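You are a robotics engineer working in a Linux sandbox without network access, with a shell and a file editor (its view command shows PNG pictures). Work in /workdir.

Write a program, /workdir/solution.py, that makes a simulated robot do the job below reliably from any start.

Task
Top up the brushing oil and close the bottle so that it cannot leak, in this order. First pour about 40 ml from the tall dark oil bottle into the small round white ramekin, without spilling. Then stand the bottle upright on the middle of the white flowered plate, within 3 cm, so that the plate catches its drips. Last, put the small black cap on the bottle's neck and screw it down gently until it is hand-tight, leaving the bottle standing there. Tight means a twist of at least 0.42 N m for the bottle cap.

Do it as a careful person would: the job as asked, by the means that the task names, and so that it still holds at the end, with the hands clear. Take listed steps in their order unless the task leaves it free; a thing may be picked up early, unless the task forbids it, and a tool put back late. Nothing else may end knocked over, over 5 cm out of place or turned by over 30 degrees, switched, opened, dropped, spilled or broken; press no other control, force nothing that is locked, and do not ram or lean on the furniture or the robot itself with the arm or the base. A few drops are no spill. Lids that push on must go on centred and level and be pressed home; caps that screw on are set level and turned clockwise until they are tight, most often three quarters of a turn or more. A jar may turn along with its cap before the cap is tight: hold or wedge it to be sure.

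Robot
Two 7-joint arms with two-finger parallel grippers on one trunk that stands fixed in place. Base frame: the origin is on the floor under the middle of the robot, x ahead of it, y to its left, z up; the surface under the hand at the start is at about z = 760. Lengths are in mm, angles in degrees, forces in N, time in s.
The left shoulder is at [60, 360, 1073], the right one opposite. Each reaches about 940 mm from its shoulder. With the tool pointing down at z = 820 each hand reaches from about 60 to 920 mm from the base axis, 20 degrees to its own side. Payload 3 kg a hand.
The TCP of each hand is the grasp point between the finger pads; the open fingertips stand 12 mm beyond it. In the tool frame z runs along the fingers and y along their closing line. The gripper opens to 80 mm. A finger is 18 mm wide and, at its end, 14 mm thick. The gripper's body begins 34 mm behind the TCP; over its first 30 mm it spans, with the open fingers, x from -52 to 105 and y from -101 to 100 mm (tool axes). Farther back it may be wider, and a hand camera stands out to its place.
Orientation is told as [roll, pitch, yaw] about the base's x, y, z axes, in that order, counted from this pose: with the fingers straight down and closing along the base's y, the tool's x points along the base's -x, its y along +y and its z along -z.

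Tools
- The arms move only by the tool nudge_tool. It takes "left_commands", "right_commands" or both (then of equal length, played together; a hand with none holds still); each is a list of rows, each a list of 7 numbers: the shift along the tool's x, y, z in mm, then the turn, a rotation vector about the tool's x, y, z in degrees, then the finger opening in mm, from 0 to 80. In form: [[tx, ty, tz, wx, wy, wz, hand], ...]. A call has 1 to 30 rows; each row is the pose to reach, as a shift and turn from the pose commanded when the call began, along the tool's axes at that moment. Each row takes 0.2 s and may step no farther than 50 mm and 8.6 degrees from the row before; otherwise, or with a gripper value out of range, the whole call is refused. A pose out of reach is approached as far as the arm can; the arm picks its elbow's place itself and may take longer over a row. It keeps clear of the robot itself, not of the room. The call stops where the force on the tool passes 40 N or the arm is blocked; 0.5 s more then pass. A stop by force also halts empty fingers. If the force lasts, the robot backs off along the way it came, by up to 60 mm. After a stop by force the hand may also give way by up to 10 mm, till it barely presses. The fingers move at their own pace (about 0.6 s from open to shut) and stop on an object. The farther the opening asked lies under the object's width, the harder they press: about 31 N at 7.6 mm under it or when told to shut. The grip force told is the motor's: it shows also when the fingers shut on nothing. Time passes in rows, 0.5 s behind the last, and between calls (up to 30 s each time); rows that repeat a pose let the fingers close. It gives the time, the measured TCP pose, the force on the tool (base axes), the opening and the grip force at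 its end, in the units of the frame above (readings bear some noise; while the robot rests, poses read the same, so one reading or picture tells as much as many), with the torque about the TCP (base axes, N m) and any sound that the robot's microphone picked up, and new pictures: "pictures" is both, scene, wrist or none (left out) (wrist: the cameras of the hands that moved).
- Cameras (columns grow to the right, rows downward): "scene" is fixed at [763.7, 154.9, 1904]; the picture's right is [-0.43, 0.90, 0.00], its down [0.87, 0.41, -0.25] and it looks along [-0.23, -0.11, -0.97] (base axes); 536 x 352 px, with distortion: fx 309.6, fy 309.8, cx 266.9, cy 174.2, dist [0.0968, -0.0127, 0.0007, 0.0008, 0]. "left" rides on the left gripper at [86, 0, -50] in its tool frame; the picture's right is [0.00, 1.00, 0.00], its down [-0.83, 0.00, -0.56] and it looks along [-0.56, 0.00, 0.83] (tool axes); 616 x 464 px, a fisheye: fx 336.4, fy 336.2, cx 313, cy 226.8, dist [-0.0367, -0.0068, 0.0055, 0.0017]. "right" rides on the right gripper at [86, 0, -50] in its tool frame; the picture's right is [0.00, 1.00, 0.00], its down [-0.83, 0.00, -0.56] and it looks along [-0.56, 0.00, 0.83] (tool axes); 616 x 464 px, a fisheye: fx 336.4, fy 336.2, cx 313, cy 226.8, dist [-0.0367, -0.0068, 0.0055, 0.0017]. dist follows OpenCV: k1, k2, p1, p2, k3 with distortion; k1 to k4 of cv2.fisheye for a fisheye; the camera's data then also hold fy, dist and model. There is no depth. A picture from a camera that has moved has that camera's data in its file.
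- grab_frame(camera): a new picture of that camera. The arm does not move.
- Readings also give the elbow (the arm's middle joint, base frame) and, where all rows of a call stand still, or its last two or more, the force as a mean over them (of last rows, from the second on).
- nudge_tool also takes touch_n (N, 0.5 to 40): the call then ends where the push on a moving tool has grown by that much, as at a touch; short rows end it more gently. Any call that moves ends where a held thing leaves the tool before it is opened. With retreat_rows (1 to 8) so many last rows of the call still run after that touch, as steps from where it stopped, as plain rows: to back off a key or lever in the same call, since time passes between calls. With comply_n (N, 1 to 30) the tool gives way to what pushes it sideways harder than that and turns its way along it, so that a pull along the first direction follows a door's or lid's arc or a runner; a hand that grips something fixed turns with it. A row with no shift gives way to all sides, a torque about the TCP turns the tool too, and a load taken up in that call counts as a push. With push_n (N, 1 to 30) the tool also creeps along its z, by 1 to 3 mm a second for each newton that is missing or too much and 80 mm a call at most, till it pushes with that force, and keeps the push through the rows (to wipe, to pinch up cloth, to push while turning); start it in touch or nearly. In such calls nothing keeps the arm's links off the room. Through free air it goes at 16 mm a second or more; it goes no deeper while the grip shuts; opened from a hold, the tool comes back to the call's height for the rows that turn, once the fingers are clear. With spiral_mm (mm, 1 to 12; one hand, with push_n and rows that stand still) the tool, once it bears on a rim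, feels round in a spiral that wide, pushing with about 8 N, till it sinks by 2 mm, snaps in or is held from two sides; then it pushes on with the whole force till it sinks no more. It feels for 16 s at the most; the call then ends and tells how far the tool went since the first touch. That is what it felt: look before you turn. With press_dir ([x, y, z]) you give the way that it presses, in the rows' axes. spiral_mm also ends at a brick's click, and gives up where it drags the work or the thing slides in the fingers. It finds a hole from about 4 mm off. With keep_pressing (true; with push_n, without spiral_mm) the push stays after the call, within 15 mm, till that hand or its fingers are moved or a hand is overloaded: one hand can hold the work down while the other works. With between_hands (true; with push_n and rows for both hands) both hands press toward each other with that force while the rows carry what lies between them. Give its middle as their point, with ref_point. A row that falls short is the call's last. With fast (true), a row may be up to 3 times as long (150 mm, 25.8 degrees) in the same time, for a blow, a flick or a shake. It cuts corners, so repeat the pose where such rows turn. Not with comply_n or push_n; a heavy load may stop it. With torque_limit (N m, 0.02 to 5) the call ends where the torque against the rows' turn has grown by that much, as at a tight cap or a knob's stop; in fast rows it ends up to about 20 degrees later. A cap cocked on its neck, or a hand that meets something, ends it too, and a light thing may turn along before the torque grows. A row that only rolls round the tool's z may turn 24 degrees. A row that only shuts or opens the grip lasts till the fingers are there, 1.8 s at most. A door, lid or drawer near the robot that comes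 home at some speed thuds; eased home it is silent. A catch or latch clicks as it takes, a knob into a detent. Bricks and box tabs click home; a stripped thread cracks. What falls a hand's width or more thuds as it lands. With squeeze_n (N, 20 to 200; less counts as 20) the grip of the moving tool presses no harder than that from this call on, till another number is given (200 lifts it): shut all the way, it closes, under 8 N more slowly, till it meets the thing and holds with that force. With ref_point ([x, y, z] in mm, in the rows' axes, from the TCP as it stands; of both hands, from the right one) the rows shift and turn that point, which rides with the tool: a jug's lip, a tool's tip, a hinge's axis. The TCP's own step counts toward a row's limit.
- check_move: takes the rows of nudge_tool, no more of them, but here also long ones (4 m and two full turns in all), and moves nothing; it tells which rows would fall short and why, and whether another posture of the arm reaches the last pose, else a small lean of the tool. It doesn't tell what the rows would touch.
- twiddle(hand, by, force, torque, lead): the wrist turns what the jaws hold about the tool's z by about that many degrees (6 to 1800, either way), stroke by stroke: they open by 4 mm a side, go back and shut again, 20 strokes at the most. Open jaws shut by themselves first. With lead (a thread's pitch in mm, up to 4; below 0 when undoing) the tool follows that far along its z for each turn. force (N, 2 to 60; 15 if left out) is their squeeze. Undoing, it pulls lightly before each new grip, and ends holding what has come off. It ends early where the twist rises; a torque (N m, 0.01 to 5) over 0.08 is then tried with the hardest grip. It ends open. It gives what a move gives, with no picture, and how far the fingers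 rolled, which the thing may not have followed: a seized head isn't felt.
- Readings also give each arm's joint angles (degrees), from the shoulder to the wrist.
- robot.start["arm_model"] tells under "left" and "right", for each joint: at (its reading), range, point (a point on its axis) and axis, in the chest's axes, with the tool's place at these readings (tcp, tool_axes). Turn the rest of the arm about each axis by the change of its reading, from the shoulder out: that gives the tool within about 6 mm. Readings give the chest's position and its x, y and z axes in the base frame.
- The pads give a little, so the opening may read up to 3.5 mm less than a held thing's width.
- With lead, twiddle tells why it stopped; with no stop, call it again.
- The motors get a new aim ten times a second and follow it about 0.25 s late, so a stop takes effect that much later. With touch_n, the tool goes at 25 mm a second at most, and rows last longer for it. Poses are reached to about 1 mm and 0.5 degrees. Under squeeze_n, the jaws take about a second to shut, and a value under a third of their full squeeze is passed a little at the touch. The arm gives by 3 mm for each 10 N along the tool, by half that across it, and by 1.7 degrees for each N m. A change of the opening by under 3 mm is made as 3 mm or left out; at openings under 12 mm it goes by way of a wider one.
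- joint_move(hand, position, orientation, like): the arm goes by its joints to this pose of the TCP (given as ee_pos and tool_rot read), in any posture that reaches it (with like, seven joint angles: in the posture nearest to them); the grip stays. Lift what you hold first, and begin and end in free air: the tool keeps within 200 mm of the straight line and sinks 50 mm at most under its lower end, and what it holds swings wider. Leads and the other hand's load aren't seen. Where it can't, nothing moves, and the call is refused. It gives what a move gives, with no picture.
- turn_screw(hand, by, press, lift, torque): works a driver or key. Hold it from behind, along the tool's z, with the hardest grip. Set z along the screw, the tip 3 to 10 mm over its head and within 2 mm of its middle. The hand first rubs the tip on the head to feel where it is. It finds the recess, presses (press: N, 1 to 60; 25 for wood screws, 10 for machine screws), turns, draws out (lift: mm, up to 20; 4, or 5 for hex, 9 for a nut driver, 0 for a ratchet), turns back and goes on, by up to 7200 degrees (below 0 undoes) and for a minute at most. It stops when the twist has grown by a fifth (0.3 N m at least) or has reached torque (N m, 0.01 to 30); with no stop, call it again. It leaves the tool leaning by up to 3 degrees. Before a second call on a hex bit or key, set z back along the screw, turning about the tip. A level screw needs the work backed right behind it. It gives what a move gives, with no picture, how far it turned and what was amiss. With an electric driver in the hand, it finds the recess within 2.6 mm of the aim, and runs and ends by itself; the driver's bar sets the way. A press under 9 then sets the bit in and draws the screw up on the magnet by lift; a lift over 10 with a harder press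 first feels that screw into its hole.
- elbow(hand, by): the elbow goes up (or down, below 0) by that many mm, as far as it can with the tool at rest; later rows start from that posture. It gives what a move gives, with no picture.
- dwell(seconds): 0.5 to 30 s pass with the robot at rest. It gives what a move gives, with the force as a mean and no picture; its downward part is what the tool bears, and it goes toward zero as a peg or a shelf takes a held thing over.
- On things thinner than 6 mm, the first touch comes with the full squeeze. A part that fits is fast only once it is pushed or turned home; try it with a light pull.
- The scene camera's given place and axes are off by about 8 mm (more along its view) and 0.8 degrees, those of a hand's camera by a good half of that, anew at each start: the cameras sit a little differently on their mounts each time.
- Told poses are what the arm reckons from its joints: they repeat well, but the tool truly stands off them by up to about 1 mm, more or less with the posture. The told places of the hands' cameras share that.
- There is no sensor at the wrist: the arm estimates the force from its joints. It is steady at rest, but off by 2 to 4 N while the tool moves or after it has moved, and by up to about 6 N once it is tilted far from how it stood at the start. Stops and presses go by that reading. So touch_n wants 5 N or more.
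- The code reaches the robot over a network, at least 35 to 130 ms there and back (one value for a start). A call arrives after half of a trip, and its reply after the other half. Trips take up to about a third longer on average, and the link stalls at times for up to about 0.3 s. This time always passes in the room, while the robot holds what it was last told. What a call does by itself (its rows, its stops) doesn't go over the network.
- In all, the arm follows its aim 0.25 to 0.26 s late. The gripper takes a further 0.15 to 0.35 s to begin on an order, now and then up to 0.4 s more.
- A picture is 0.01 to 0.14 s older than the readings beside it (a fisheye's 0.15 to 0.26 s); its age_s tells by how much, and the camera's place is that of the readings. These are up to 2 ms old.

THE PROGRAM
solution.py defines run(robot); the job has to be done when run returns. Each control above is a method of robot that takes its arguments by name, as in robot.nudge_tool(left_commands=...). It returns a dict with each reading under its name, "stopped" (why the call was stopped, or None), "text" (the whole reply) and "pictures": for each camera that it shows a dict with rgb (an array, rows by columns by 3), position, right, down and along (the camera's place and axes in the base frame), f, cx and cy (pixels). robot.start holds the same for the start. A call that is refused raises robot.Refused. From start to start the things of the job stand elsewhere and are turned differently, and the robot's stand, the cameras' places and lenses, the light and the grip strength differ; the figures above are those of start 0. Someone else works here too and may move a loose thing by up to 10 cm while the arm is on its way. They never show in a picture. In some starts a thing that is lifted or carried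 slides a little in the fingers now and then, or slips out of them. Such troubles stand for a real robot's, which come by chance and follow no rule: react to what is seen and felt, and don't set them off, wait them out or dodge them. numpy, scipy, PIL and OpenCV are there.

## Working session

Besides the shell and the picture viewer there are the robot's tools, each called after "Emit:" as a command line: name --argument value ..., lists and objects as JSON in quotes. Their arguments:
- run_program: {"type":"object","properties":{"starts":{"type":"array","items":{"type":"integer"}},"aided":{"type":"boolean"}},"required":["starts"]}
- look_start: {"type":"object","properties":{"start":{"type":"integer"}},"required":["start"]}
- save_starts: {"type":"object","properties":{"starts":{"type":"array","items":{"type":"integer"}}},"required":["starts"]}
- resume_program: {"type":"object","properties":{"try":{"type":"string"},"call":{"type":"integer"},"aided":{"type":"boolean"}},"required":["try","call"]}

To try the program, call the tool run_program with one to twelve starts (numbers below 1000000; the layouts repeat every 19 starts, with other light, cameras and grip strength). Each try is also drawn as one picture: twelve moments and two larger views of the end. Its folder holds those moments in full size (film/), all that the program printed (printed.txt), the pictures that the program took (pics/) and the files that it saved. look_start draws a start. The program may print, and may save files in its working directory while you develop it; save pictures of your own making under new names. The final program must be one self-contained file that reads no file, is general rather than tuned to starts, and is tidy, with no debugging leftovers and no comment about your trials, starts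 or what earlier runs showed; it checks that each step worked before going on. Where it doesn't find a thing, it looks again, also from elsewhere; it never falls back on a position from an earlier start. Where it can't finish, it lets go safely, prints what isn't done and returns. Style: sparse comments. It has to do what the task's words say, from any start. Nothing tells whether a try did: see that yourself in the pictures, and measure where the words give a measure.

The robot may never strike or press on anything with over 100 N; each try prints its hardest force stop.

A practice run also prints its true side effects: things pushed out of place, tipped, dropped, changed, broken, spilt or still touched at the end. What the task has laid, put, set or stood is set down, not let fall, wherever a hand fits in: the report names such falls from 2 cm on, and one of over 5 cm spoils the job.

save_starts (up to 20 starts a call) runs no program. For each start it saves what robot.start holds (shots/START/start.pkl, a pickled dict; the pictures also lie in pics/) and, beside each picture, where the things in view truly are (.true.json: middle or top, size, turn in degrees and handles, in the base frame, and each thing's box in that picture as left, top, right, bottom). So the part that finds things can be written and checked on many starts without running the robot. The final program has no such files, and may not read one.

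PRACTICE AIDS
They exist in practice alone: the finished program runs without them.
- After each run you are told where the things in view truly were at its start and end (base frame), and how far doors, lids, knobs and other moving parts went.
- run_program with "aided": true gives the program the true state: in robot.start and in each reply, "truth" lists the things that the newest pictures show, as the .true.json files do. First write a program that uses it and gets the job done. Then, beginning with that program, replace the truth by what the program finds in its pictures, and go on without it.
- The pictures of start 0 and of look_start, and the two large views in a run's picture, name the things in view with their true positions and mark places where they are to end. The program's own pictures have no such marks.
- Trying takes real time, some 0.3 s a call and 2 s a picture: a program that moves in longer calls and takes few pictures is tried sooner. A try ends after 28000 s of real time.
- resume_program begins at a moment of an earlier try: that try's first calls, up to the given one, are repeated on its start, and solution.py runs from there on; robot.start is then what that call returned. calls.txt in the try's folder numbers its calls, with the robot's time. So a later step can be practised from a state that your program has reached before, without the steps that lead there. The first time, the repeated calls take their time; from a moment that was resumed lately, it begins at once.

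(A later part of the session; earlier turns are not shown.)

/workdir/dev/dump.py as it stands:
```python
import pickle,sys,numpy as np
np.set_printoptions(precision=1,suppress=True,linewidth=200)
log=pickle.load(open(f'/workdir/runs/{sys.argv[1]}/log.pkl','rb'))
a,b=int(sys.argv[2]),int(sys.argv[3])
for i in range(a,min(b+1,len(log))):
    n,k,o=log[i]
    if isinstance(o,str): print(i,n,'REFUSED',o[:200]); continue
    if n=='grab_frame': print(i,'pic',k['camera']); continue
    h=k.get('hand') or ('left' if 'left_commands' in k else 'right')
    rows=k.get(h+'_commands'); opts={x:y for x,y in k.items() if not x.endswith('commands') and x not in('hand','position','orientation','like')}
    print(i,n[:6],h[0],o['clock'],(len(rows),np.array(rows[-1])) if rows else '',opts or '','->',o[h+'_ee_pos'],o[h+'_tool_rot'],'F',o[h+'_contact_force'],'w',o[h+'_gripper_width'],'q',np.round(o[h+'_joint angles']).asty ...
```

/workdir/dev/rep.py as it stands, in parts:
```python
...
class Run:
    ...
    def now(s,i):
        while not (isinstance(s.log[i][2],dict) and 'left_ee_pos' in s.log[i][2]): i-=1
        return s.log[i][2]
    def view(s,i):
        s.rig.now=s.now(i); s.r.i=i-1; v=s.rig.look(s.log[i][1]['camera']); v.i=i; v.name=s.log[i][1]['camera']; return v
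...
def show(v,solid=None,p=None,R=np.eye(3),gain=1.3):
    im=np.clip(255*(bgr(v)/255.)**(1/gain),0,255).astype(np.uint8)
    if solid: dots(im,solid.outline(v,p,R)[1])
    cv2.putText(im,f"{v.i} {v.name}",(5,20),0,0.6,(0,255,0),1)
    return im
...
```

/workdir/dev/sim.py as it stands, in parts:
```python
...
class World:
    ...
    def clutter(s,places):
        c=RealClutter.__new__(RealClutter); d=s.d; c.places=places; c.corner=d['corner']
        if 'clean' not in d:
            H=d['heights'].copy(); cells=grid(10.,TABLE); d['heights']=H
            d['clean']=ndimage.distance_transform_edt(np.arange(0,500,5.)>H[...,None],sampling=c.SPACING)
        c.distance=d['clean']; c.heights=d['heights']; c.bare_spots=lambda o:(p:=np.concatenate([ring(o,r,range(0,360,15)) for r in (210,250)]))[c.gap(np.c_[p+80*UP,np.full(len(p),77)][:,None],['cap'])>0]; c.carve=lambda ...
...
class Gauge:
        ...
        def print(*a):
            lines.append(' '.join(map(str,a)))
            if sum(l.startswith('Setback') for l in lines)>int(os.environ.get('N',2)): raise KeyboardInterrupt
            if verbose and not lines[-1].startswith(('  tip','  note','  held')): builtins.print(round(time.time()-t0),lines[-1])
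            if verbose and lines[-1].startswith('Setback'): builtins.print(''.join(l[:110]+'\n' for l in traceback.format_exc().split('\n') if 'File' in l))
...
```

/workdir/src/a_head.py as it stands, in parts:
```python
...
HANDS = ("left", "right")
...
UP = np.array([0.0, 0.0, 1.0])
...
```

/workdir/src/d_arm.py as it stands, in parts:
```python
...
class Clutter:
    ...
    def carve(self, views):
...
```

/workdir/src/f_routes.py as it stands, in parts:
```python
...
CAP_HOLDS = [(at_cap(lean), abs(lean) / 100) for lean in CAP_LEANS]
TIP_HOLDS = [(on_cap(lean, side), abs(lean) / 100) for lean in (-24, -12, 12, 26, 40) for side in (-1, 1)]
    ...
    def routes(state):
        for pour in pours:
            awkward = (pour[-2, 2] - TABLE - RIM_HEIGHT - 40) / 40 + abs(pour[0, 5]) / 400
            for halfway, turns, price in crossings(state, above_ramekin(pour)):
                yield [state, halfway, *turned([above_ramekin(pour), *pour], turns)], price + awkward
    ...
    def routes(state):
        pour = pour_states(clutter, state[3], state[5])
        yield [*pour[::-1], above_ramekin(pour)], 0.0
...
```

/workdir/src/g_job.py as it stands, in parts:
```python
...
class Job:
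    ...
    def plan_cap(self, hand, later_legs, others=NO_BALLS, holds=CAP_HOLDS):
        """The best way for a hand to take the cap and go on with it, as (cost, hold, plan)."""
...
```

Emit:
run_program --starts '[162,164,172,173,174,175,176,178,179,180,181,183]'

```text
start 162: the program ran to its end; ended at 317 s after 225 calls; force stops 0; side effects: none; picture: runs/032_start162/film.png
truly, at the start (base frame, mm): olive oil bottle middle [840.0, -42.0, 913.0], turned -166.0 degrees; oil dish middle [386.0, -412.0, 783.0], turned 13.0 degrees; plate top [485.0, 25.0, 765.0], turned -74.0 degrees; mozzarella piece middle [614.0, -342.0, 805.0], turned -89.0 degrees; mozzarella piece middle [621.0, -313.0, 801.0], turned -56.0 degrees; mozzarella piece middle [584.0, -319.0, 795.0], turned -87.0 degrees; mozzarella piece middle [582.0, -294.0, 794.0], turned -80.0 degrees
truly, at the end (base frame, mm): olive oil bottle middle [486.0, 23.0, 918.0], turned -165.0 degrees; oil dish middle [386.0, -412.0, 783.0], turned 13.0 degrees; plate top [485.0, 25.0, 765.0], turned -74.0 degrees; bottle cap middle [486.0, 23.0, 1066.0], turned 14.0 degrees; mozzarella piece middle [614.0, -342.0, 805.0], turned -89.0 degrees; mozzarella piece middle [621.0, -313.0, 801.0], turned -56.0 degrees; mozzarella piece middle [584.0, -319.0, 795.0], turned -87.0 degrees; mozzarella piece middle [582.0, -294.0, 794.0], turned -80.0 degrees
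Poured 42 ml.
The bottle stands 1 mm from the plate's middle.
The cap is tight at 0.60 N m after 345 degrees.
The bottle stands 3 mm from the plate's middle.
Done.
real 1250

start 164: the program ran to its end; ended at 400 s after 244 calls; force stops 0; side effects: none; picture: runs/032_start164/film.png
truly, at the start (base frame, mm): olive oil bottle middle [851.0, -31.0, 913.0], turned 112.0 degrees; oil dish middle [334.0, -206.0, 783.0], turned -173.0 degrees; plate top [547.0, 19.0, 765.0], turned 40.0 degrees
truly, at the end (base frame, mm): olive oil bottle middle [546.0, 19.0, 918.0], turned 105.0 degrees; oil dish middle [334.0, -206.0, 783.0], turned -173.0 degrees; bottle cap middle [546.0, 19.0, 1066.0], turned -110.0 degrees
Poured 40 ml.
The bottle stands 1 mm from the plate's middle.
The cap is tight at 0.60 N m after 409 degrees.
The bottle stands 2 mm from the plate's middle.
Done.
real 1375

start 172: the program ran to its end; ended at 311 s after 216 calls; force stops 0; side effects: none; picture: runs/032_start172/film.png
truly, at the start (base frame, mm): olive oil bottle middle [811.0, -42.0, 913.0], turned 139.0 degrees; oil dish middle [440.0, -475.0, 783.0], turned 171.0 degrees; plate top [442.0, -88.0, 765.0], turned -10.0 degrees; pepper mill middle [770.0, 140.0, 850.0], turned -90.0 degrees; flour spoon middle [675.0, 210.0, 769.0], turned -87.0 degrees; salt shaker middle [790.0, 210.0, 804.0], turned -90.0 degrees
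truly, at the end (base frame, mm): olive oil bottle middle [443.0, -87.0, 918.0], turned -105.0 degrees; oil dish middle [440.0, -475.0, 783.0], turned 171.0 degrees; plate top [442.0, -88.0, 765.0], turned -10.0 degrees; bottle cap middle [443.0, -87.0, 1066.0], turned 17.0 degrees; pepper mill middle [770.0, 140.0, 850.0], turned -90.0 degrees; flour spoon middle [675.0, 210.0, 769.0], turned -87.0 degrees; salt shaker middle [790.0, 210.0, 804.0], turned -90.0 degrees
Poured 42 ml.
The bottle stands 4 mm from the plate's middle.
The cap is tight at 0.60 N m after 364 degrees.
The bottle stands 2 mm from the plate's middle.
Done.
real 1305

start 173: the program ran to its end; ended at 363 s after 224 calls; force stops 0; side effects: none; picture: runs/032_start173/film.png
truly, at the start (base frame, mm): olive oil bottle middle [832.0, -59.0, 913.0], turned -128.0 degrees; oil dish middle [380.0, -202.0, 783.0], turned 36.0 degrees; plate top [606.0, 11.0, 765.0], turned -155.0 degrees; mozzarella piece middle [621.0, -313.0, 801.0], turned -56.0 degrees; mozzarella piece middle [582.0, -295.0, 794.0], turned -80.0 degrees; square bowl middle [634.0, -285.0, 804.0], turned -90.0 degrees
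truly, at the end (base frame, mm): olive oil bottle middle [606.0, 13.0, 918.0], turned 30.0 degrees; oil dish middle [380.0, -202.0, 783.0], turned 36.0 degrees; bottle cap middle [606.0, 13.0, 1066.0], turned -141.0 degrees; mozzarella piece middle [621.0, -313.0, 801.0], turned -56.0 degrees; mozzarella piece middle [582.0, -295.0, 794.0], turned -80.0 degrees; square bowl middle [634.0, -285.0, 804.0], turned -90.0 degrees
Poured 40 ml.
The bottle stands 1 mm from the plate's middle.
The cap is tight at 0.60 N m after 387 degrees.
The bottle stands 2 mm from the plate's middle.
Done.
real 1260

start 174: the program ran to its end; ended at 324 s after 220 calls; force stops 0; side effects: none; picture: runs/032_start174/film.png
truly, at the start (base frame, mm): olive oil bottle middle [761.0, -32.0, 913.0], turned 8.0 degrees; oil dish middle [228.0, -378.0, 783.0], turned 108.0 degrees; plate top [304.0, -152.0, 765.0], turned -9.0 degrees
truly, at the end (base frame, mm): olive oil bottle middle [309.0, -148.0, 918.0], turned -180.0 degrees; oil dish middle [228.0, -378.0, 783.0], turned 108.0 degrees; plate top [304.0, -152.0, 765.0], turned -9.0 degrees; bottle cap middle [309.0, -148.0, 1066.0], turned -45.0 degrees
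Poured 39 ml.
The bottle stands 3 mm from the plate's middle.
The cap is tight at 0.60 N m after 361 degrees.
The bottle stands 5 mm from the plate's middle.
Done.
real 1189

start 175: the program ran to its end; ended at 308 s after 210 calls; force stops 0; side effects: none; picture: runs/032_start175/film.png
truly, at the start (base frame, mm): olive oil bottle middle [735.0, -17.0, 913.0], turned -110.0 degrees; oil dish middle [311.0, -171.0, 783.0], turned 83.0 degrees; plate top [516.0, -37.0, 765.0], turned -100.0 degrees; mozzarella piece middle [613.0, -342.0, 805.0], turned -89.0 degrees; mozzarella piece middle [621.0, -313.0, 801.0], turned -56.0 degrees; mozzarella piece middle [584.0, -319.0, 795.0], turned -87.0 degrees; mozzarella piece middle [638.0, -348.0, 798.0], turned -91.0 degrees; mozzarella piece middle [582.0, -295.0, 794.0], turned -80.0 degrees; square bowl middle [634.0, -285.0, 804.0], turned -90.0 degrees; mozzarella piece middle [603.0, -292.0, 791.0], turned -92.0 degrees; mozzarella piece middle [660.0, -320.0, 795.0], turned -106.0 degrees; mozzarella piece middle [597.0, -335.0, 784.0], turned -98.0 degrees; mozzarella piece middle [628.0, -313.0, 786.0], turned -84.0 degrees; mozzarella piece middle [599.0, -265.0, 790.0], turned -100.0 degrees; mozzarella piece middle [625.0, -339.0, 785.0], turned -95.0 degrees; mozzarella piece middle [670.0, -293.0, 787.0], turned -174.0 degrees
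truly, at the end (base frame, mm): olive oil bottle middle [517.0, -34.0, 918.0], turned 45.0 degrees; oil dish middle [311.0, -171.0, 783.0], turned 83.0 degrees; plate top [516.0, -37.0, 765.0], turned -100.0 degrees; bottle cap middle [517.0, -34.0, 1066.0], turned 39.0 degrees; mozzarella piece middle [613.0, -342.0, 805.0], turned -89.0 degrees; mozzarella piece middle [621.0, -313.0, 801.0], turned -56.0 degrees; mozzarella piece middle [584.0, -319.0, 795.0], turned -87.0 degrees; mozzarella piece middle [638.0, -348.0, 798.0], turned -91.0 degrees; mozzarella piece middle [582.0, -295.0, 794.0], turned -80.0 degrees; square bowl middle [634.0, -285.0, 804.0], turned -90.0 degrees; mozzarella piece middle [603.0, -292.0, 791.0], turned -92.0 degrees; mozzarella piece middle [660.0, -320.0, 795.0], turned -106.0 degrees; mozzarella piece middle [597.0, -335.0, 784.0], turned -98.0 degrees; mozzarella piece middle [628.0, -313.0, 786.0], turned -84.0 degrees; mozzarella piece middle [599.0, -265.0, 790.0], turned -100.0 degrees; mozzarella piece middle [625.0, -339.0, 785.0], turned -95.0 degrees
Poured 41 ml.
The bottle stands 3 mm from the plate's middle.
The cap is tight at 0.60 N m after 378 degrees.
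The bottle stands 4 mm from the plate's middle.
Done.
real 1237

start 176: the program ran to its end; ended at 319 s after 218 calls; force stops 0; side effects: none; picture: runs/032_start176/film.png
truly, at the start (base frame, mm): olive oil bottle middle [748.0, -31.0, 913.0], turned 23.0 degrees; oil dish middle [345.0, -260.0, 783.0], turned -157.0 degrees; plate top [412.0, 14.0, 765.0], turned 176.0 degrees
truly, at the end (base frame, mm): olive oil bottle middle [412.0, 13.0, 918.0], turned 15.0 degrees; oil dish middle [345.0, -260.0, 783.0], turned -157.0 degrees; bottle cap middle [412.0, 13.0, 1066.0], turned -106.0 degrees
Poured 39 ml.
The bottle stands 0 mm from the plate's middle.
The cap is tight at 0.60 N m after 338 degrees.
The bottle stands 1 mm from the plate's middle.
Done.
real 1189

start 178: the program ran to its end; ended at 313 s after 214 calls; force stops 0; side effects: none; picture: runs/032_start178/film.png
truly, at the start (base frame, mm): olive oil bottle middle [717.0, -12.0, 913.0], turned 69.0 degrees; oil dish middle [356.0, -272.0, 783.0], turned -60.0 degrees; plate top [533.0, 7.0, 765.0], turned 3.0 degrees
truly, at the end (base frame, mm): olive oil bottle middle [532.0, 6.0, 918.0], turned 165.0 degrees; oil dish middle [356.0, -272.0, 783.0], turned -60.0 degrees; plate top [533.0, 7.0, 765.0], turned 3.0 degrees; bottle cap middle [532.0, 6.0, 1066.0], turned -25.0 degrees
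Poured 40 ml.
The bottle stands 1 mm from the plate's middle.
The cap is tight at 0.60 N m after 354 degrees.
The bottle stands 1 mm from the plate's middle.
Done.
real 1216

start 179: the program ran to its end; ended at 303 s after 208 calls; force stops 0; side effects: none; picture: runs/032_start179/film.png
truly, at the start (base frame, mm): olive oil bottle middle [873.0, -68.0, 913.0], turned -44.0 degrees; oil dish middle [334.0, -337.0, 783.0], turned 130.0 degrees; plate top [372.0, -63.0, 765.0], turned -97.0 degrees
truly, at the end (base frame, mm): olive oil bottle middle [372.0, -66.0, 918.0], turned -150.0 degrees; oil dish middle [334.0, -337.0, 783.0], turned 130.0 degrees; plate top [372.0, -63.0, 765.0], turned -97.0 degrees; bottle cap middle [372.0, -66.0, 1066.0], turned -109.0 degrees
Poured 39 ml.
The bottle stands 2 mm from the plate's middle.
The cap is tight at 0.60 N m after 343 degrees.
The bottle stands 4 mm from the plate's middle.
Done.
real 1233

start 180: the program ran to its end; ended at 398 s after 256 calls; force stops 0; side effects: none; picture: runs/032_start180/film.png
truly, at the start (base frame, mm): olive oil bottle middle [773.0, -65.0, 913.0], turned 21.0 degrees; oil dish middle [370.0, -117.0, 783.0], turned -163.0 degrees; plate top [598.0, -28.0, 765.0], turned 84.0 degrees; pepper mill middle [770.0, 140.0, 850.0], turned -90.0 degrees
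truly, at the end (base frame, mm): olive oil bottle middle [601.0, -32.0, 918.0], turned 45.0 degrees; oil dish middle [370.0, -117.0, 783.0], turned -163.0 degrees; plate top [598.0, -28.0, 765.0], turned 84.0 degrees; bottle cap middle [601.0, -32.0, 1066.0], turned -107.0 degrees; pepper mill middle [770.0, 140.0, 850.0], turned -90.0 degrees
Poured 40 ml.
The bottle stands 1 mm from the plate's middle.
The cap is tight at 0.60 N m after 353 degrees.
The bottle stands 7 mm from the plate's middle.
Done.
real 1306

start 181: the program ran to its end; ended at 315 s after 226 calls; force stops 0; side effects: none; picture: runs/032_start181/film.png
truly, at the start (base frame, mm): olive oil bottle middle [840.0, -42.0, 913.0], turned -166.0 degrees; oil dish middle [386.0, -412.0, 783.0], turned 13.0 degrees; plate top [485.0, 25.0, 765.0], turned -74.0 degrees
truly, at the end (base frame, mm): olive oil bottle middle [487.0, 21.0, 918.0], turned -165.0 degrees; oil dish middle [386.0, -412.0, 783.0], turned 13.0 degrees; plate top [485.0, 25.0, 765.0], turned -74.0 degrees; bottle cap middle [487.0, 21.0, 1066.0], turned -67.0 degrees
Poured 40 ml.
The bottle stands 1 mm from the plate's middle.
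The cap is tight at 0.60 N m after 341 degrees.
The bottle stands 6 mm from the plate's middle.
Done.
real 1165

start 183: the program ran to its end; ended at 346 s after 242 calls; force stops 0; side effects: none; picture: runs/032_start183/film.png
truly, at the start (base frame, mm): olive oil bottle middle [851.0, -31.0, 913.0], turned 112.0 degrees; oil dish middle [334.0, -206.0, 783.0], turned -173.0 degrees; plate top [547.0, 19.0, 765.0], turned 40.0 degrees
truly, at the end (base frame, mm): olive oil bottle middle [549.0, 12.0, 918.0], turned 120.0 degrees; oil dish middle [334.0, -206.0, 783.0], turned -173.0 degrees; bottle cap middle [549.0, 12.0, 1066.0], turned -64.0 degrees
Poured 43 ml.
The bottle stands 3 mm from the plate's middle.
The cap is tight at 0.60 N m after 356 degrees.
The bottle stands 7 mm from the plate's middle.
Done.
real 1285
```

```bash
cd /workdir && cat > dev/diag.py <<'EOF'
import glob,re,sys,numpy as np
for f in sorted(glob.glob(f'runs/{sys.argv[1]}_*/debug.txt')):
    t=open(f).read(); T=np.array([[float(x) for x in m] for m in re.findall(r'\[(\d+)\]   tip (\S+) (\S+) (\S+) (\S+) (\S+)',t)])
    H=[float(x) for x in re.findall(r'held \[.*?\] \[\S+, (\S+)\]',t)]
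    on=T[np.argmax(T[:,3]>2.5)]; fl=np.max((T[3:,3]-T[:-3,3])/(T[3:,2]-T[:-3,2]))
    print(f[14:17],'tips',len(T),'breaks',(np.diff(T[:,0])>4).sum(),'onset',on[1],'end',T[-2,1],f'maxflow {fl:.1f} noise {np.std(T[:8,3]):.2f} lev {T[0,4]:.0f} like {T[:,5].min()} slid',t.count('  slid'),'minheld',min(H),'grasps',t.count('  grasp'),'seat',[round(float(x)) for x in re.findall(r'seat (\S+)',t)],'ml',T[-3:,3])
EOF
python3 dev/diag.py 032
```

```text
162 tips 40 breaks 0 onset 88.54 end 89.06 maxflow 4.6 noise 0.34 lev 15 like 0.99 slid 0 minheld 0.7 grasps 2 seat [-1] ml [38.4 41.2 41.8]
164 tips 39 breaks 0 onset 88.04 end 88.64 maxflow 3.8 noise 0.49 lev 15 like 0.99 slid 1 minheld 0.7 grasps 2 seat [9] ml [39.5 41.  40.3]
172 tips 45 breaks 0 onset 90.3 end 90.3 maxflow 5.0 noise 0.35 lev 16 like 0.99 slid 1 minheld 0.85 grasps 2 seat [10] ml [37.5 41.1 41.6]
173 tips 36 breaks 0 onset 87.86 end 88.01 maxflow 5.5 noise 0.42 lev 16 like 0.99 slid 1 minheld 0.57 grasps 2 seat [-1] ml [38.1 41.  40.1]
174 tips 36 breaks 0 onset 89.28 end 89.35 maxflow 6.8 noise 0.94 lev 18 like 0.98 slid 2 minheld 0.94 grasps 2 seat [2] ml [34.6 39.  39.2]
175 tips 38 breaks 0 onset 88.05 end 88.38 maxflow 3.8 noise 0.39 lev 16 like 0.97 slid 1 minheld 0.59 grasps 2 seat [10] ml [38.9 40.7 40.5]
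176 tips 36 breaks 0 onset 88.06 end 88.56 maxflow 3.4 noise 0.26 lev 15 like 1.0 slid 0 minheld 0.75 grasps 2 seat [10] ml [35.7 39.7 38.9]
178 tips 39 breaks 0 onset 88.72 end 89.04 maxflow 6.3 noise 0.38 lev 16 like 0.98 slid 1 minheld 0.79 grasps 2 seat [0] ml [38.8 40.  39.8]
179 tips 35 breaks 0 onset 86.8 end 87.47 maxflow 3.9 noise 0.41 lev 15 like 0.99 slid 0 minheld 0.7 grasps 2 seat [10] ml [35.7 38.9 39. ]
180 tips 40 breaks 0 onset 89.28 end 89.03 maxflow 4.6 noise 0.42 lev 14 like 1.0 slid 0 minheld 0.7 grasps 2 seat [10] ml [39.1 40.2 39.9]
181 tips 41 breaks 0 onset 88.55 end 88.75 maxflow 4.3 noise 0.38 lev 16 like 0.99 slid 0 minheld 0.92 grasps 2 seat [9] ml [39.6 40.1 40.1]
183 tips 44 breaks 0 onset 89.03 end 89.55 maxflow 4.6 noise 0.34 lev 16 like 0.99 slid 0 minheld 0.89 grasps 2 seat [0] ml [39.1 42.6 43.3]
```

Emit:
run_program --starts '[182,185,186,187,188,189,190,192,196,199,201,208]'

```text
start 182: the program ran to its end; ended at 360 s after 262 calls; force stops 0; side effects: oil bottle/cap tipped; picture: runs/033_start182/film.png
truly, at the start (base frame, mm): olive oil bottle middle [797.0, -65.0, 913.0], turned 45.0 degrees; oil dish middle [403.0, -442.0, 783.0], turned -42.0 degrees; plate top [494.0, -72.0, 765.0], turned -93.0 degrees; mozzarella piece middle [582.0, -344.0, 794.0], turned -80.0 degrees; mozzarella piece middle [584.0, -369.0, 795.0], turned -87.0 degrees; mozzarella piece middle [614.0, -392.0, 805.0], turned -89.0 degrees; mozzarella piece middle [621.0, -363.0, 801.0], turned -56.0 degrees
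truly, at the end (base frame, mm): olive oil bottle middle [496.0, -72.0, 918.0], turned -60.0 degrees; oil dish middle [403.0, -442.0, 783.0], turned -42.0 degrees; plate top [494.0, -72.0, 765.0], turned -93.0 degrees; mozzarella piece middle [582.0, -344.0, 794.0], turned -80.0 degrees; mozzarella piece middle [584.0, -369.0, 795.0], turned -87.0 degrees; mozzarella piece middle [614.0, -392.0, 805.0], turned -89.0 degrees; mozzarella piece middle [621.0, -363.0, 801.0], turned -56.0 degrees
Poured 41 ml.
The bottle stands 1 mm from the plate's middle.
Setback in the step 'screw the cap on': the cap slipped from the fingers.
Setback in the step 'screw the cap on': the cap is out of reach.
Setback in the step 'screw the cap on': the cap is out of reach.
Setback in the step 'screw the cap on': the cap is out of reach.
Setback in the step 'screw the cap on': the cap is out of reach.
Not done: screw the cap on.
real 1304

start 185: the program ran to its end; ended at 339 s after 231 calls; force stops 0; side effects: none; picture: runs/033_start185/film.png
truly, at the start (base frame, mm): olive oil bottle middle [790.0, -16.0, 913.0], turned -135.0 degrees; oil dish middle [331.0, -313.0, 783.0], turned 126.0 degrees; plate top [330.0, -28.0, 765.0], turned -6.0 degrees; pepper mill middle [770.0, 190.0, 850.0], turned -90.0 degrees; mozzarella piece middle [582.0, -294.0, 794.0], turned -80.0 degrees; mozzarella piece middle [614.0, -342.0, 805.0], turned -89.0 degrees; mozzarella piece middle [584.0, -319.0, 795.0], turned -87.0 degrees; mozzarella piece middle [621.0, -313.0, 801.0], turned -56.0 degrees; mozzarella piece middle [603.0, -292.0, 791.0], turned -92.0 degrees; square bowl middle [634.0, -285.0, 804.0], turned -90.0 degrees; mozzarella piece middle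 [599.0, -264.0, 790.0], turned -100.0 degrees; mozzarella piece middle [638.0, -348.0, 798.0], turned -91.0 degrees; mozzarella piece middle [597.0, -335.0, 784.0], turned -98.0 degrees; mozzarella piece middle [628.0, -313.0, 786.0], turned -84.0 degrees; mozzarella piece middle [660.0, -320.0, 795.0], turned -106.0 degrees; mozzarella piece middle [613.0, -285.0, 778.0], turned -104.0 degrees
truly, at the end (base frame, mm): olive oil bottle middle [328.0, -27.0, 918.0], turned -15.0 degrees; oil dish middle [331.0, -313.0, 783.0], turned 126.0 degrees; plate top [330.0, -28.0, 765.0], turned -6.0 degrees; bottle cap middle [328.0, -27.0, 1066.0], turned 155.0 degrees; pepper mill middle [770.0, 190.0, 850.0], turned -90.0 degrees; mozzarella piece middle [582.0, -294.0, 794.0], turned -80.0 degrees; mozzarella piece middle [614.0, -342.0, 805.0], turned -89.0 degrees; mozzarella piece middle [584.0, -319.0, 795.0], turned -87.0 degrees; mozzarella piece middle [621.0, -313.0, 801.0], turned -56.0 degrees; mozzarella piece middle [603.0, -292.0, 791.0], turned -92.0 degrees; square bowl middle [634.0, -285.0, 804.0], turned -90.0 degrees; mozzarella piece middle [599.0, -264.0, 790.0], turned -100.0 degrees; mozzarella piece middle [638.0, -348.0, 798.0], turned -91.0 degrees; mozzarella piece middle [597.0, -335.0, 784.0], turned -98.0 degrees; mozzarella piece middle [628.0, -313.0, 786.0], turned -84.0 degrees; mozzarella piece middle [660.0, -320.0, 795.0], turned -106.0 degrees
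Poured 39 ml.
The bottle stands 2 mm from the plate's middle.
The cap is tight at 0.60 N m after 358 degrees.
The bottle stands 3 mm from the plate's middle.
Done.
real 1333

start 186: the program ran to its end; ended at 307 s after 210 calls; force stops 0; side effects: none; picture: runs/033_start186/film.png
truly, at the start (base frame, mm): olive oil bottle middle [699.0, 67.0, 913.0], turned -53.0 degrees; oil dish middle [430.0, -299.0, 783.0], turned -10.0 degrees; plate top [500.0, 0.0, 765.0], turned -90.0 degrees
truly, at the end (base frame, mm): olive oil bottle middle [502.0, -4.0, 918.0], turned -75.0 degrees; oil dish middle [430.0, -299.0, 783.0], turned -10.0 degrees; bottle cap middle [502.0, -4.0, 1066.0], turned -86.0 degrees
Poured 41 ml.
The bottle stands 4 mm from the plate's middle.
The cap is tight at 0.60 N m after 342 degrees.
The bottle stands 5 mm from the plate's middle.
Done.
real 1281

start 187: the program ran to its end; ended at 291 s after 214 calls; force stops 0; side effects: none; picture: runs/033_start187/film.png
truly, at the start (base frame, mm): olive oil bottle middle [833.0, -80.0, 913.0], turned 14.0 degrees; oil dish middle [314.0, 33.0, 783.0], turned 12.0 degrees; plate top [525.0, 12.0, 765.0], turned -60.0 degrees; pepper mill middle [770.0, 190.0, 850.0], turned -90.0 degrees
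truly, at the end (base frame, mm): olive oil bottle middle [520.0, 7.0, 918.0], turned -105.0 degrees; oil dish middle [314.0, 33.0, 783.0], turned 12.0 degrees; plate top [525.0, 12.0, 765.0], turned -60.0 degrees; bottle cap middle [520.0, 7.0, 1066.0], turned -83.0 degrees; pepper mill middle [770.0, 190.0, 850.0], turned -90.0 degrees
Poured 39 ml.
The bottle stands 6 mm from the plate's middle.
The cap is tight at 0.60 N m after 356 degrees.
The bottle stands 7 mm from the plate's middle.
Done.
real 1216

start 188: the program ran to its end; ended at 311 s after 223 calls; force stops 0; side effects: none; picture: runs/033_start188/film.png
truly, at the start (base frame, mm): olive oil bottle middle [827.0, -59.0, 913.0], turned 3.0 degrees; oil dish middle [280.0, -297.0, 783.0], turned -174.0 degrees; plate top [441.0, -86.0, 765.0], turned -113.0 degrees; mozzarella piece middle [582.0, -344.0, 794.0], turned -80.0 degrees; mozzarella piece middle [621.0, -363.0, 801.0], turned -56.0 degrees; mozzarella piece middle [584.0, -369.0, 795.0], turned -87.0 degrees; mozzarella piece middle [614.0, -392.0, 805.0], turned -89.0 degrees; square bowl middle [634.0, -335.0, 804.0], turned -90.0 degrees; mozzarella piece middle [603.0, -342.0, 791.0], turned -92.0 degrees; mozzarella piece middle [599.0, -314.0, 790.0], turned -100.0 degrees; mozzarella piece middle [638.0, -398.0, 798.0], turned -91.0 degrees; basil sprig middle [448.0, -188.0, 785.0], turned -120.0 degrees; mozzarella piece middle [597.0, -385.0, 784.0], turned -98.0 degrees; mozzarella piece middle [613.0, -335.0, 778.0], turned -104.0 degrees; mozzarella piece middle [628.0, -363.0, 786.0], turned -84.0 degrees; mozzarella piece middle [660.0, -370.0, 795.0], turned -106.0 degrees
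truly, at the end (base frame, mm): olive oil bottle middle [442.0, -86.0, 918.0], turned -90.0 degrees; oil dish middle [280.0, -297.0, 783.0], turned -174.0 degrees; bottle cap middle [442.0, -86.0, 1066.0], turned -81.0 degrees; mozzarella piece middle [582.0, -344.0, 794.0], turned -80.0 degrees; mozzarella piece middle [621.0, -363.0, 801.0], turned -56.0 degrees; mozzarella piece middle [584.0, -369.0, 795.0], turned -87.0 degrees; mozzarella piece middle [614.0, -392.0, 805.0], turned -89.0 degrees; square bowl middle [634.0, -335.0, 804.0], turned -90.0 degrees; mozzarella piece middle [603.0, -342.0, 791.0], turned -92.0 degrees; mozzarella piece middle [599.0, -314.0, 790.0], turned -100.0 degrees; mozzarella piece middle [638.0, -398.0, 798.0], turned -91.0 degrees; basil sprig middle [447.0, -189.0, 785.0], turned -119.0 degrees; mozzarella piece middle [597.0, -385.0, 784.0], turned -98.0 degrees; mozzarella piece middle [613.0, -335.0, 778.0], turned -104.0 degrees; mozzarella piece middle [628.0, -363.0, 786.0], turned -84.0 degrees; mozzarella piece middle [660.0, -370.0, 795.0], turned -106.0 degrees
Poured 39 ml.
The bottle stands 1 mm from the plate's middle.
The cap is tight at 0.60 N m after 360 degrees.
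The bottle stands 1 mm from the plate's middle.
Done.
real 1318

start 189: the program ran to its end; ended at 365 s after 230 calls; force stops 0; side effects: none; picture: runs/033_start189/film.png
truly, at the start (base frame, mm): olive oil bottle middle [800.0, -24.0, 913.0], turned -148.0 degrees; oil dish middle [292.0, -72.0, 783.0], turned -68.0 degrees; plate top [556.0, 10.0, 765.0], turned 143.0 degrees; pepper mill middle [770.0, 190.0, 850.0], turned -90.0 degrees
truly, at the end (base frame, mm): olive oil bottle middle [558.0, 13.0, 918.0], turned -45.0 degrees; oil dish middle [292.0, -72.0, 783.0], turned -68.0 degrees; plate top [556.0, 10.0, 765.0], turned 143.0 degrees; bottle cap middle [558.0, 13.0, 1066.0], turned -85.0 degrees; pepper mill middle [770.0, 190.0, 850.0], turned -90.0 degrees
Poured 40 ml.
The bottle stands 2 mm from the plate's middle.
The cap is tight at 0.60 N m after 362 degrees.
The bottle stands 3 mm from the plate's middle.
Done.
real 1267

start 190: the program ran to its end; ended at 306 s after 207 calls; force stops 0; side effects: none; picture: runs/033_start190/film.png
truly, at the start (base frame, mm): olive oil bottle middle [745.0, 185.0, 913.0], turned -22.0 degrees; oil dish middle [384.0, -246.0, 783.0], turned 65.0 degrees; plate top [385.0, 54.0, 765.0], turned -171.0 degrees
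truly, at the end (base frame, mm): olive oil bottle middle [387.0, 55.0, 918.0], turned 30.0 degrees; oil dish middle [384.0, -246.0, 783.0], turned 65.0 degrees; bottle cap middle [387.0, 55.0, 1066.0], turned -63.0 degrees
truly, parts that move: oven power switch turns from 0 (shut) to 90 (open) degrees: 0 at the start, 0 to 0 on the way, 0 at the end
Poured 40 ml.
The bottle stands 2 mm from the plate's middle.
The cap is tight at 0.60 N m after 357 degrees.
The bottle stands 4 mm from the plate's middle.
Done.
real 1254

start 192: the program ran to its end; ended at 362 s after 237 calls; force stops 0; side effects: none; picture: runs/033_start192/film.png
truly, at the start (base frame, mm): olive oil bottle middle [832.0, -59.0, 913.0], turned -128.0 degrees; oil dish middle [380.0, -202.0, 783.0], turned 36.0 degrees; plate top [606.0, 11.0, 765.0], turned -155.0 degrees
truly, at the end (base frame, mm): olive oil bottle middle [605.0, 12.0, 918.0], turned 30.0 degrees; oil dish middle [380.0, -202.0, 783.0], turned 36.0 degrees; bottle cap middle [605.0, 12.0, 1066.0], turned -99.0 degrees
Poured 38 ml.
The bottle stands 2 mm from the plate's middle.
The cap is tight at 0.60 N m after 351 degrees.
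The bottle stands 4 mm from the plate's middle.
Done.
real 1300

start 196: the program ran to its end; ended at 631 s after 387 calls; force stops 0; side effects: none; picture: runs/033_start196/film.png
truly, at the start (base frame, mm): olive oil bottle middle [828.0, 52.0, 913.0], turned 112.0 degrees; oil dish middle [336.0, -211.0, 783.0], turned -105.0 degrees; plate top [628.0, 92.0, 765.0], turned -91.0 degrees
truly, at the end (base frame, mm): olive oil bottle middle [625.0, 93.0, 918.0], turned -30.0 degrees; oil dish middle [336.0, -211.0, 783.0], turned -105.0 degrees; bottle cap middle [625.0, 93.0, 1066.0], turned 74.0 degrees
truly, parts that move: oven power switch turns from 0 (shut) to 90 (open) degrees: 0 at the start, 0 to 0 on the way, 0 at the end
Poured 42 ml.
The bottle stands 1 mm from the plate's middle.
Setback in the step 'screw the cap on': the left arm was stopped: it fell short.
The bottle stands 3 mm from the plate's middle.
The cap is tight at 0.60 N m after 377 degrees.
The bottle stands 2 mm from the plate's middle.
Done.
real 1655

start 199: the program ran to its end; ended at 394 s after 245 calls; force stops 0; side effects: none; picture: runs/033_start199/film.png
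truly, at the start (base frame, mm): olive oil bottle middle [773.0, -65.0, 913.0], turned 21.0 degrees; oil dish middle [370.0, -117.0, 783.0], turned -163.0 degrees; plate top [598.0, -28.0, 765.0], turned 84.0 degrees; mozzarella piece middle [582.0, -345.0, 794.0], turned -80.0 degrees; mozzarella piece middle [621.0, -363.0, 801.0], turned -56.0 degrees; mozzarella piece middle [599.0, -315.0, 790.0], turned -100.0 degrees; mozzarella piece middle [584.0, -369.0, 795.0], turned -87.0 degrees; square bowl middle [634.0, -335.0, 804.0], turned -90.0 degrees; mozzarella piece middle [603.0, -342.0, 791.0], turned -92.0 degrees; mozzarella piece middle [613.0, -392.0, 805.0], turned -89.0 degrees
truly, at the end (base frame, mm): olive oil bottle middle [600.0, -30.0, 918.0], turned 45.0 degrees; oil dish middle [370.0, -117.0, 783.0], turned -163.0 degrees; plate top [598.0, -28.0, 765.0], turned 84.0 degrees; bottle cap middle [600.0, -30.0, 1066.0], turned -126.0 degrees; mozzarella piece middle [582.0, -345.0, 794.0], turned -80.0 degrees; mozzarella piece middle [621.0, -363.0, 801.0], turned -56.0 degrees; mozzarella piece middle [599.0, -315.0, 790.0], turned -100.0 degrees; mozzarella piece middle [584.0, -369.0, 795.0], turned -87.0 degrees; square bowl middle [634.0, -335.0, 804.0], turned -90.0 degrees; mozzarella piece middle [603.0, -342.0, 791.0], turned -92.0 degrees; mozzarella piece middle [613.0, -392.0, 805.0], turned -89.0 degrees
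Poured 40 ml.
The bottle stands 1 mm from the plate's middle.
The cap is tight at 0.60 N m after 354 degrees.
The bottle stands 3 mm from the plate's middle.
Done.
real 1321

start 201: the program ran to its end; ended at 297 s after 212 calls; force stops 0; side effects: none; picture: runs/033_start201/film.png
truly, at the start (base frame, mm): olive oil bottle middle [797.0, -65.0, 913.0], turned 45.0 degrees; oil dish middle [403.0, -442.0, 783.0], turned -42.0 degrees; plate top [494.0, -72.0, 765.0], turned -93.0 degrees; pepper mill middle [770.0, 140.0, 850.0], turned -90.0 degrees
truly, at the end (base frame, mm): olive oil bottle middle [496.0, -72.0, 918.0], turned -60.0 degrees; oil dish middle [403.0, -442.0, 783.0], turned -42.0 degrees; bottle cap middle [496.0, -72.0, 1066.0], turned -43.0 degrees; pepper mill middle [770.0, 140.0, 850.0], turned -90.0 degrees
Poured 41 ml.
The bottle stands 1 mm from the plate's middle.
The cap is tight at 0.60 N m after 350 degrees.
The bottle stands 1 mm from the plate's middle.
Done.
real 1221

start 208: the program ran to its end; ended at 329 s after 250 calls; force stops 0; side effects: none; picture: runs/033_start208/film.png
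truly, at the start (base frame, mm): olive oil bottle middle [800.0, -24.0, 913.0], turned -148.0 degrees; oil dish middle [292.0, -72.0, 783.0], turned -68.0 degrees; plate top [556.0, 10.0, 765.0], turned 143.0 degrees
truly, at the end (base frame, mm): olive oil bottle middle [557.0, 8.0, 918.0], turned 75.0 degrees; oil dish middle [292.0, -72.0, 783.0], turned -68.0 degrees; plate top [556.0, 10.0, 765.0], turned 143.0 degrees; bottle cap middle [557.0, 8.0, 1066.0], turned -120.0 degrees
Poured 38 ml.
The bottle stands 1 mm from the plate's middle.
The cap is tight at 0.60 N m after 342 degrees.
The bottle stands 3 mm from the plate's middle.
Done.
real 1314
```

```bash
cd /workdir; grep -v "  tip\|held\|note [bpr]" runs/033_start182/debug.txt | cut -c1-150 | sed -n 2,32p; echo;  grep -v "  tip\|held\|note [bpr]\|hollow" runs/033_start196/debug.txt | cut -c1-150 | sed -n 1,40p
```

```text
[14]   note cap (array([798.1,  29.5]), 0.81, 222)
[14]   note mill (array([769.3, 139.3]), 0.78, 622)
[14]   free cap 0.6835702800902049
[14]   grasp right 134.0 [796.  -65.8 913.   41.3   0.    0. ] 3.12
[38]   plan 5 5 2.63 [ 554.7 -498.4  899.3  160.    98.     0. ]
[55]   slid
[132] Poured 41 ml.
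[132]   plan 3 3 0.14 [ 493.3  -73.4 1043.   300.     0.     0. ]
[148]   set down bottle stopped in row 9 (right hand): the force on the tool changed by as much as was asked; the  [492.  -73.3 918. ]
[151] The bottle stands 1 mm from the plate's middle.
[163]   hollow -0.0 345
[163]   note cap (array([800.4,  30. ]), 1.0, 63)
[163]   steady option right 119.9058264387196 0.07 1.26 2.79
[163]   steady option right -60.09417356128037 0.18 1.26 6.56
[163]   grasp right 188.0 [491.7 -73.1 918.  119.9   0.    0. ] 0.07
[188]   cap plan left 2.52 [ 0.   0.  17.8] [ 800.4   30.   960.  -150.     0.     0. ] [ 495.5  -71.8 1061.  -110.     0.     0. ] [0. 0. 1.]
[189]   hollow -0.0 314
[189]   note cap (array([799.7,  31.7]), 1.0, 62)
[191]   hollow 0.01 206
[191]   note cap (array([799. ,  31.1]), 1.0, 64)
[193]   hollow 0.04 152
[193]   note cap (array([799.6,  31.6]), 1.0, 68)
[196] Setback in the step 'screw the cap on': the cap slipped from the fingers.
[210]   note cap None
[213]   note cap None
[216]   note cap None
[220]   hollow 0.25 422
[220]   note cap (array([899.4, 137.9]), 1.0, 58)
[223]   note cap None
[225]   note cap (array([900. , 138.2]), 1.0, 59)
[225] Setback in the step 'screw the cap on': the cap is out of reach.

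[14]   note cap (array([800.4, 129.4]), 0.96, 273)
[14]   note mill (array([770.9, 240.8]), 0.81, 612)
[14]   free cap 1.7051571429686692
[16]   grasp left 134.0 [828.7  51.5 913.   19.3   0.    0. ] 1.73
[40]   plan 5 5 1.96 [ 362.6  -52.1  867.3 -100.    98.    40. ]
[147] Poured 42 ml.
[147]   plan 3 3 0.05 [ 627.5   92.2 1043.    30.     0.     0. ]
[161]   set down bottle stopped in row 10 (left hand): the force on the tool changed by as much as was asked; the  [627.   94.2 917.6]
[164] The bottle stands 1 mm from the plate's middle.
[175]   note cap (array([796.8, 129.7]), 1.0, 59)
[180]   cap plan left 3.14 [ 0.   0.  16.5] [796.8 129.7 960.   70.    0.    0. ] [501.6 310.1 760.   70.    0.    0. ] [0. 0. 1.]
[181]   note cap (array([800.7, 129.5]), 1.0, 63)
[183]   note cap (array([800.6, 129.4]), 1.0, 67)
[185]   note cap (array([801. , 129.6]), 1.0, 67)
[187] Setback in the step 'screw the cap on': the left arm was stopped: it fell short.
[200]   note cap (array([804.3, 129.5]), 1.0, 57)
[204]   grasp left 134.0 [626.6  94.3 918.  -60.    0.    0. ] 0.19
[228]   plan 3 3 0.04 [ 444.7  -11.4 1038.  -120.     0.     0. ]
[233]   set down bottle stopped in row 26 (left hand): the force on the tool changed by as much as was asked; the  [444.8 -10.9 910.4]
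[243]   cap plan left 1.95 [ 0.   0.  16.5] [ 804.3  129.5  960.  -120.     0.     0. ] [ 829.4   39.3  760.  -180.     0.     0. ] [0. 0. 1.]
[244]   note cap (array([803.5, 129.3]), 1.0, 63)
[246]   note cap (array([803.4, 129.2]), 1.0, 66)
[248]   note cap (array([803.4, 129.2]), 1.0, 67)
[252]   set down cap stopped in row 23 (left hand): the force on the tool changed by as much as was asked; the  [830.6  39.7 760.3]
[258]   note cap (array([830. ,  39.1]), 1.0, 67)
[258]   grasp right 134.0 [444.8 -10.9 913.  149.7   0.    0. ] 0.75
[281]   plan 3 3 0.28 [ 626.6   93.6 1043.    60.     0.     0. ]
[294]   set down bottle stopped in row 7 (right hand): the force on the tool changed by as much as was asked; the  [629.1  89.5 923. ]
[297] The bottle stands 3 mm from the plate's middle.
[305]   steady option left 60.19792845709213 0.07 1.95 1000.07
[313]   cap plan right 3.15 [ 0.   0.  17.8] [ 830.    39.1  960.  -150.     0.     0. ] [ 446.   -15.6  760.  -210.     0.     0. ] [0. 0. 1.]
[314]   note cap (array([826.9,  42.6]), 1.0, 62)
[316]   note cap (array([826.5,  41.9]), 1.0, 65)
[318]   note cap (array([827. ,  41.8]), 0.98, 63)
[323]   set down cap stopped in row 22 (right hand): the force on the tool changed by as much as was asked; the [445.5 -17.9 761.3]
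[327]   note cap (array([445.1, -17. ]), 1.0, 64)
[327]   steady option right -29.802071542907868 0.07 0.45 1000.07
[327]   steady option left 60.19792845709213 0.08 0.47 1000.08
[327]   steady option right 60.19792845709213 0.16 0.45 2.63
[330]   grasp right 188.0 [628.   86.7 918.   60.2   0.    0. ] 0.16
```

```bash
cd /workdir && python3 dev/dump.py 033_start196 184 192 | cut -c1-250; python3 dev/dump.py 033_start182 194 197 | cut -c1-290; cat > dev/e53.py <<'EOF'
exec(open('dev/rep.py').read())
import builtins; print=lambda *a:None
r=Run('033_start182'); job=r.job; rig=r.rig
job.places['bottle']=np.array([495.5,-72,765.]); job.places['cap']=np.array([900.,138,760.]); job.bottle_yaw=30
vs=[r.view(i) for i in (163,220,225)]
rig.clutter.carve(vs); rig.now=r.now(225); job.cap_top=-UP
for mill in (1,0):
  if not mill: job.places.pop('mill')
  for name,legs,holds in (('none',no_legs,CAP_HOLDS),('tip none',no_legs,TIP_HOLDS)):
    for hand in HANDS:
        c,h,p=job.plan_cap(hand,legs,holds=holds); builtins.print('mill',mill,name,hand,round(c,2),h and h.offset,p and p.routes[0][-1],p and p.joints)
cv2.imwrite('/tmp/e53.png',np.hstack([show(v) for v in vs[1:]]))
EOF
export OMP_NUM_THREADS=1 OPENBLAS_NUM_THREADS=1; python3 dev/e53.py | cut -c1-200
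```

```text
184 nudge_ l 204.0 (14, array([-17.6,  -0.5,  52.5,  -0.1,   0.1,  -0. ,  54. ])) {'touch_n': 14} -> [800.4, 130.1, 811.3] [0.2, 18.2, 70.1] F [0.7, -0.4, -0.6] w 53.9 q [ 2 66 21 56 -2 62 82] 
185 pic left
186 nudge_ l 206.7 (10, array([-11.1,  -0.3,  33.2,  -0. ,  -0. ,  -0. ,  54. ])) {'touch_n': 14} -> [803.9, 128.9, 783.9] [-0.4, 18.0, 69.9] F [-0.5, -1.3, 0.8] w 53.9 q [ 3 70 21 52 -2 61 81] 
187 nudge_ l 208.7 (4, array([0., 0., 0., 0., 0., 0., 0.]))  -> [803.4, 129.1, 784.2] [-0.5, 17.9, 70.1] F [3.0, -1.8, 11.8] w 32.2 q [ 3 70 21 54 -2 60 82] 
188 nudge_ l 211.2 (4, array([ 0.,  0.,  0.,  0.,  0.,  0., 54.]))  -> [803.2, 129.1, 784.1] [-0.5, 17.8, 70.1] F [0.8, -0.4, 1.1] w 54.2 q [ 3 70 20 54 -2 60 82] 
189 nudge_ l 213.2 (7, array([ 27.7,  -0.7, -85.6,   0. ,   0. ,   0. ,  54. ]))  -> [801.9, 130.6, 866.5] [0.1, 18.3, 70.0] F [1.2, -0.5, 0.1] w 54.2 q [ 2 61 21 57  0 66 83] 
190 joint_ l 214.6   -> [782.8, 112.7, 940.5] [-3.5, 14.6, 53.0] F [1.1, -0.4, 0.6] w 54.2 q [ 5 51 18 62  1 70 69] 
191 joint_ l 216.1   -> [740.2, 179.3, 1119.6] [-5.9, 3.1, 27.0] F [0.8, -0.9, 0.3] w 54.2 q [ 2 28 15 74 -1 77 43] 
192 joint_ l 217.7   -> [600.6, 267.8, 1266.6] [-0.1, -0.2, -0.2] F [0.8, 0.6, -0.1] w 54.2 q [ 1 -1  8 91  0 90  9] 
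194 nudge_ l 210.8 (10, array([-19. ,  -0.1,  29.4,  -0. ,   0. ,  -0. ,  54. ])) {'touch_n': 14} -> [799.2, 32.5, 777.7] [-0.4, 34.2, -150.4] F [-1.4, 3.2, -0.2] w 54.0 q [  1  78  51  61 -96  63 -82] 
195 nudge_ l 212.7 (4, array([0., 0., 0., 0., 0., 0., 0.]))  -> [799.2, 32.6, 777.8] [-0.4, 34.2, -150.4] F [-1.3, 3.3, -0.2] w 32.4 q [  1  78  51  61 -96  63 -82] 
196 nudge_ l 216.7 (30, array([ -79.4,  -62.6, -445.6,   22.4,    0. ,  -33.2,    0. ]))  -> [735.1, 7.2, 1137.7] [-0.4, 34.3, -141.6] F [-0.5, 3.9, -0.5] w 0.0 q [  0  50  66  64 -79  92 -88] stopped in row 17 (left hand): the held thing left the tool; the commanded pose is now the measur
197 nudge_ l 218.7 (4, array([ 0.,  0.,  0.,  0.,  0.,  0., 54.]))  -> [735.3, 7.3, 1137.8] [-0.5, 34.2, -141.7] F [-0.9, 4.2, 1.1] w 54.0 q [  0  50  66  63 -79  92 -88] 
mill 1 none left 1000.0 None None None
mill 1 none right 1000.0 None None None
mill 1 tip none left 1000.0 None None None
mill 1 tip none right 1000.0 None None None
mill 0 none left 1000.0 None None None
mill 0 none right 1000.0 None None None
mill 0 tip none left 1.01 [  3.88 -47.    30.41] [ 900.  138.  760. -130.    0.    0.] [ 25.42  72.69 -11.85  50.49 -35.75  50.17 -85.24]
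mill 0 tip none right 1000.0 None None None
```

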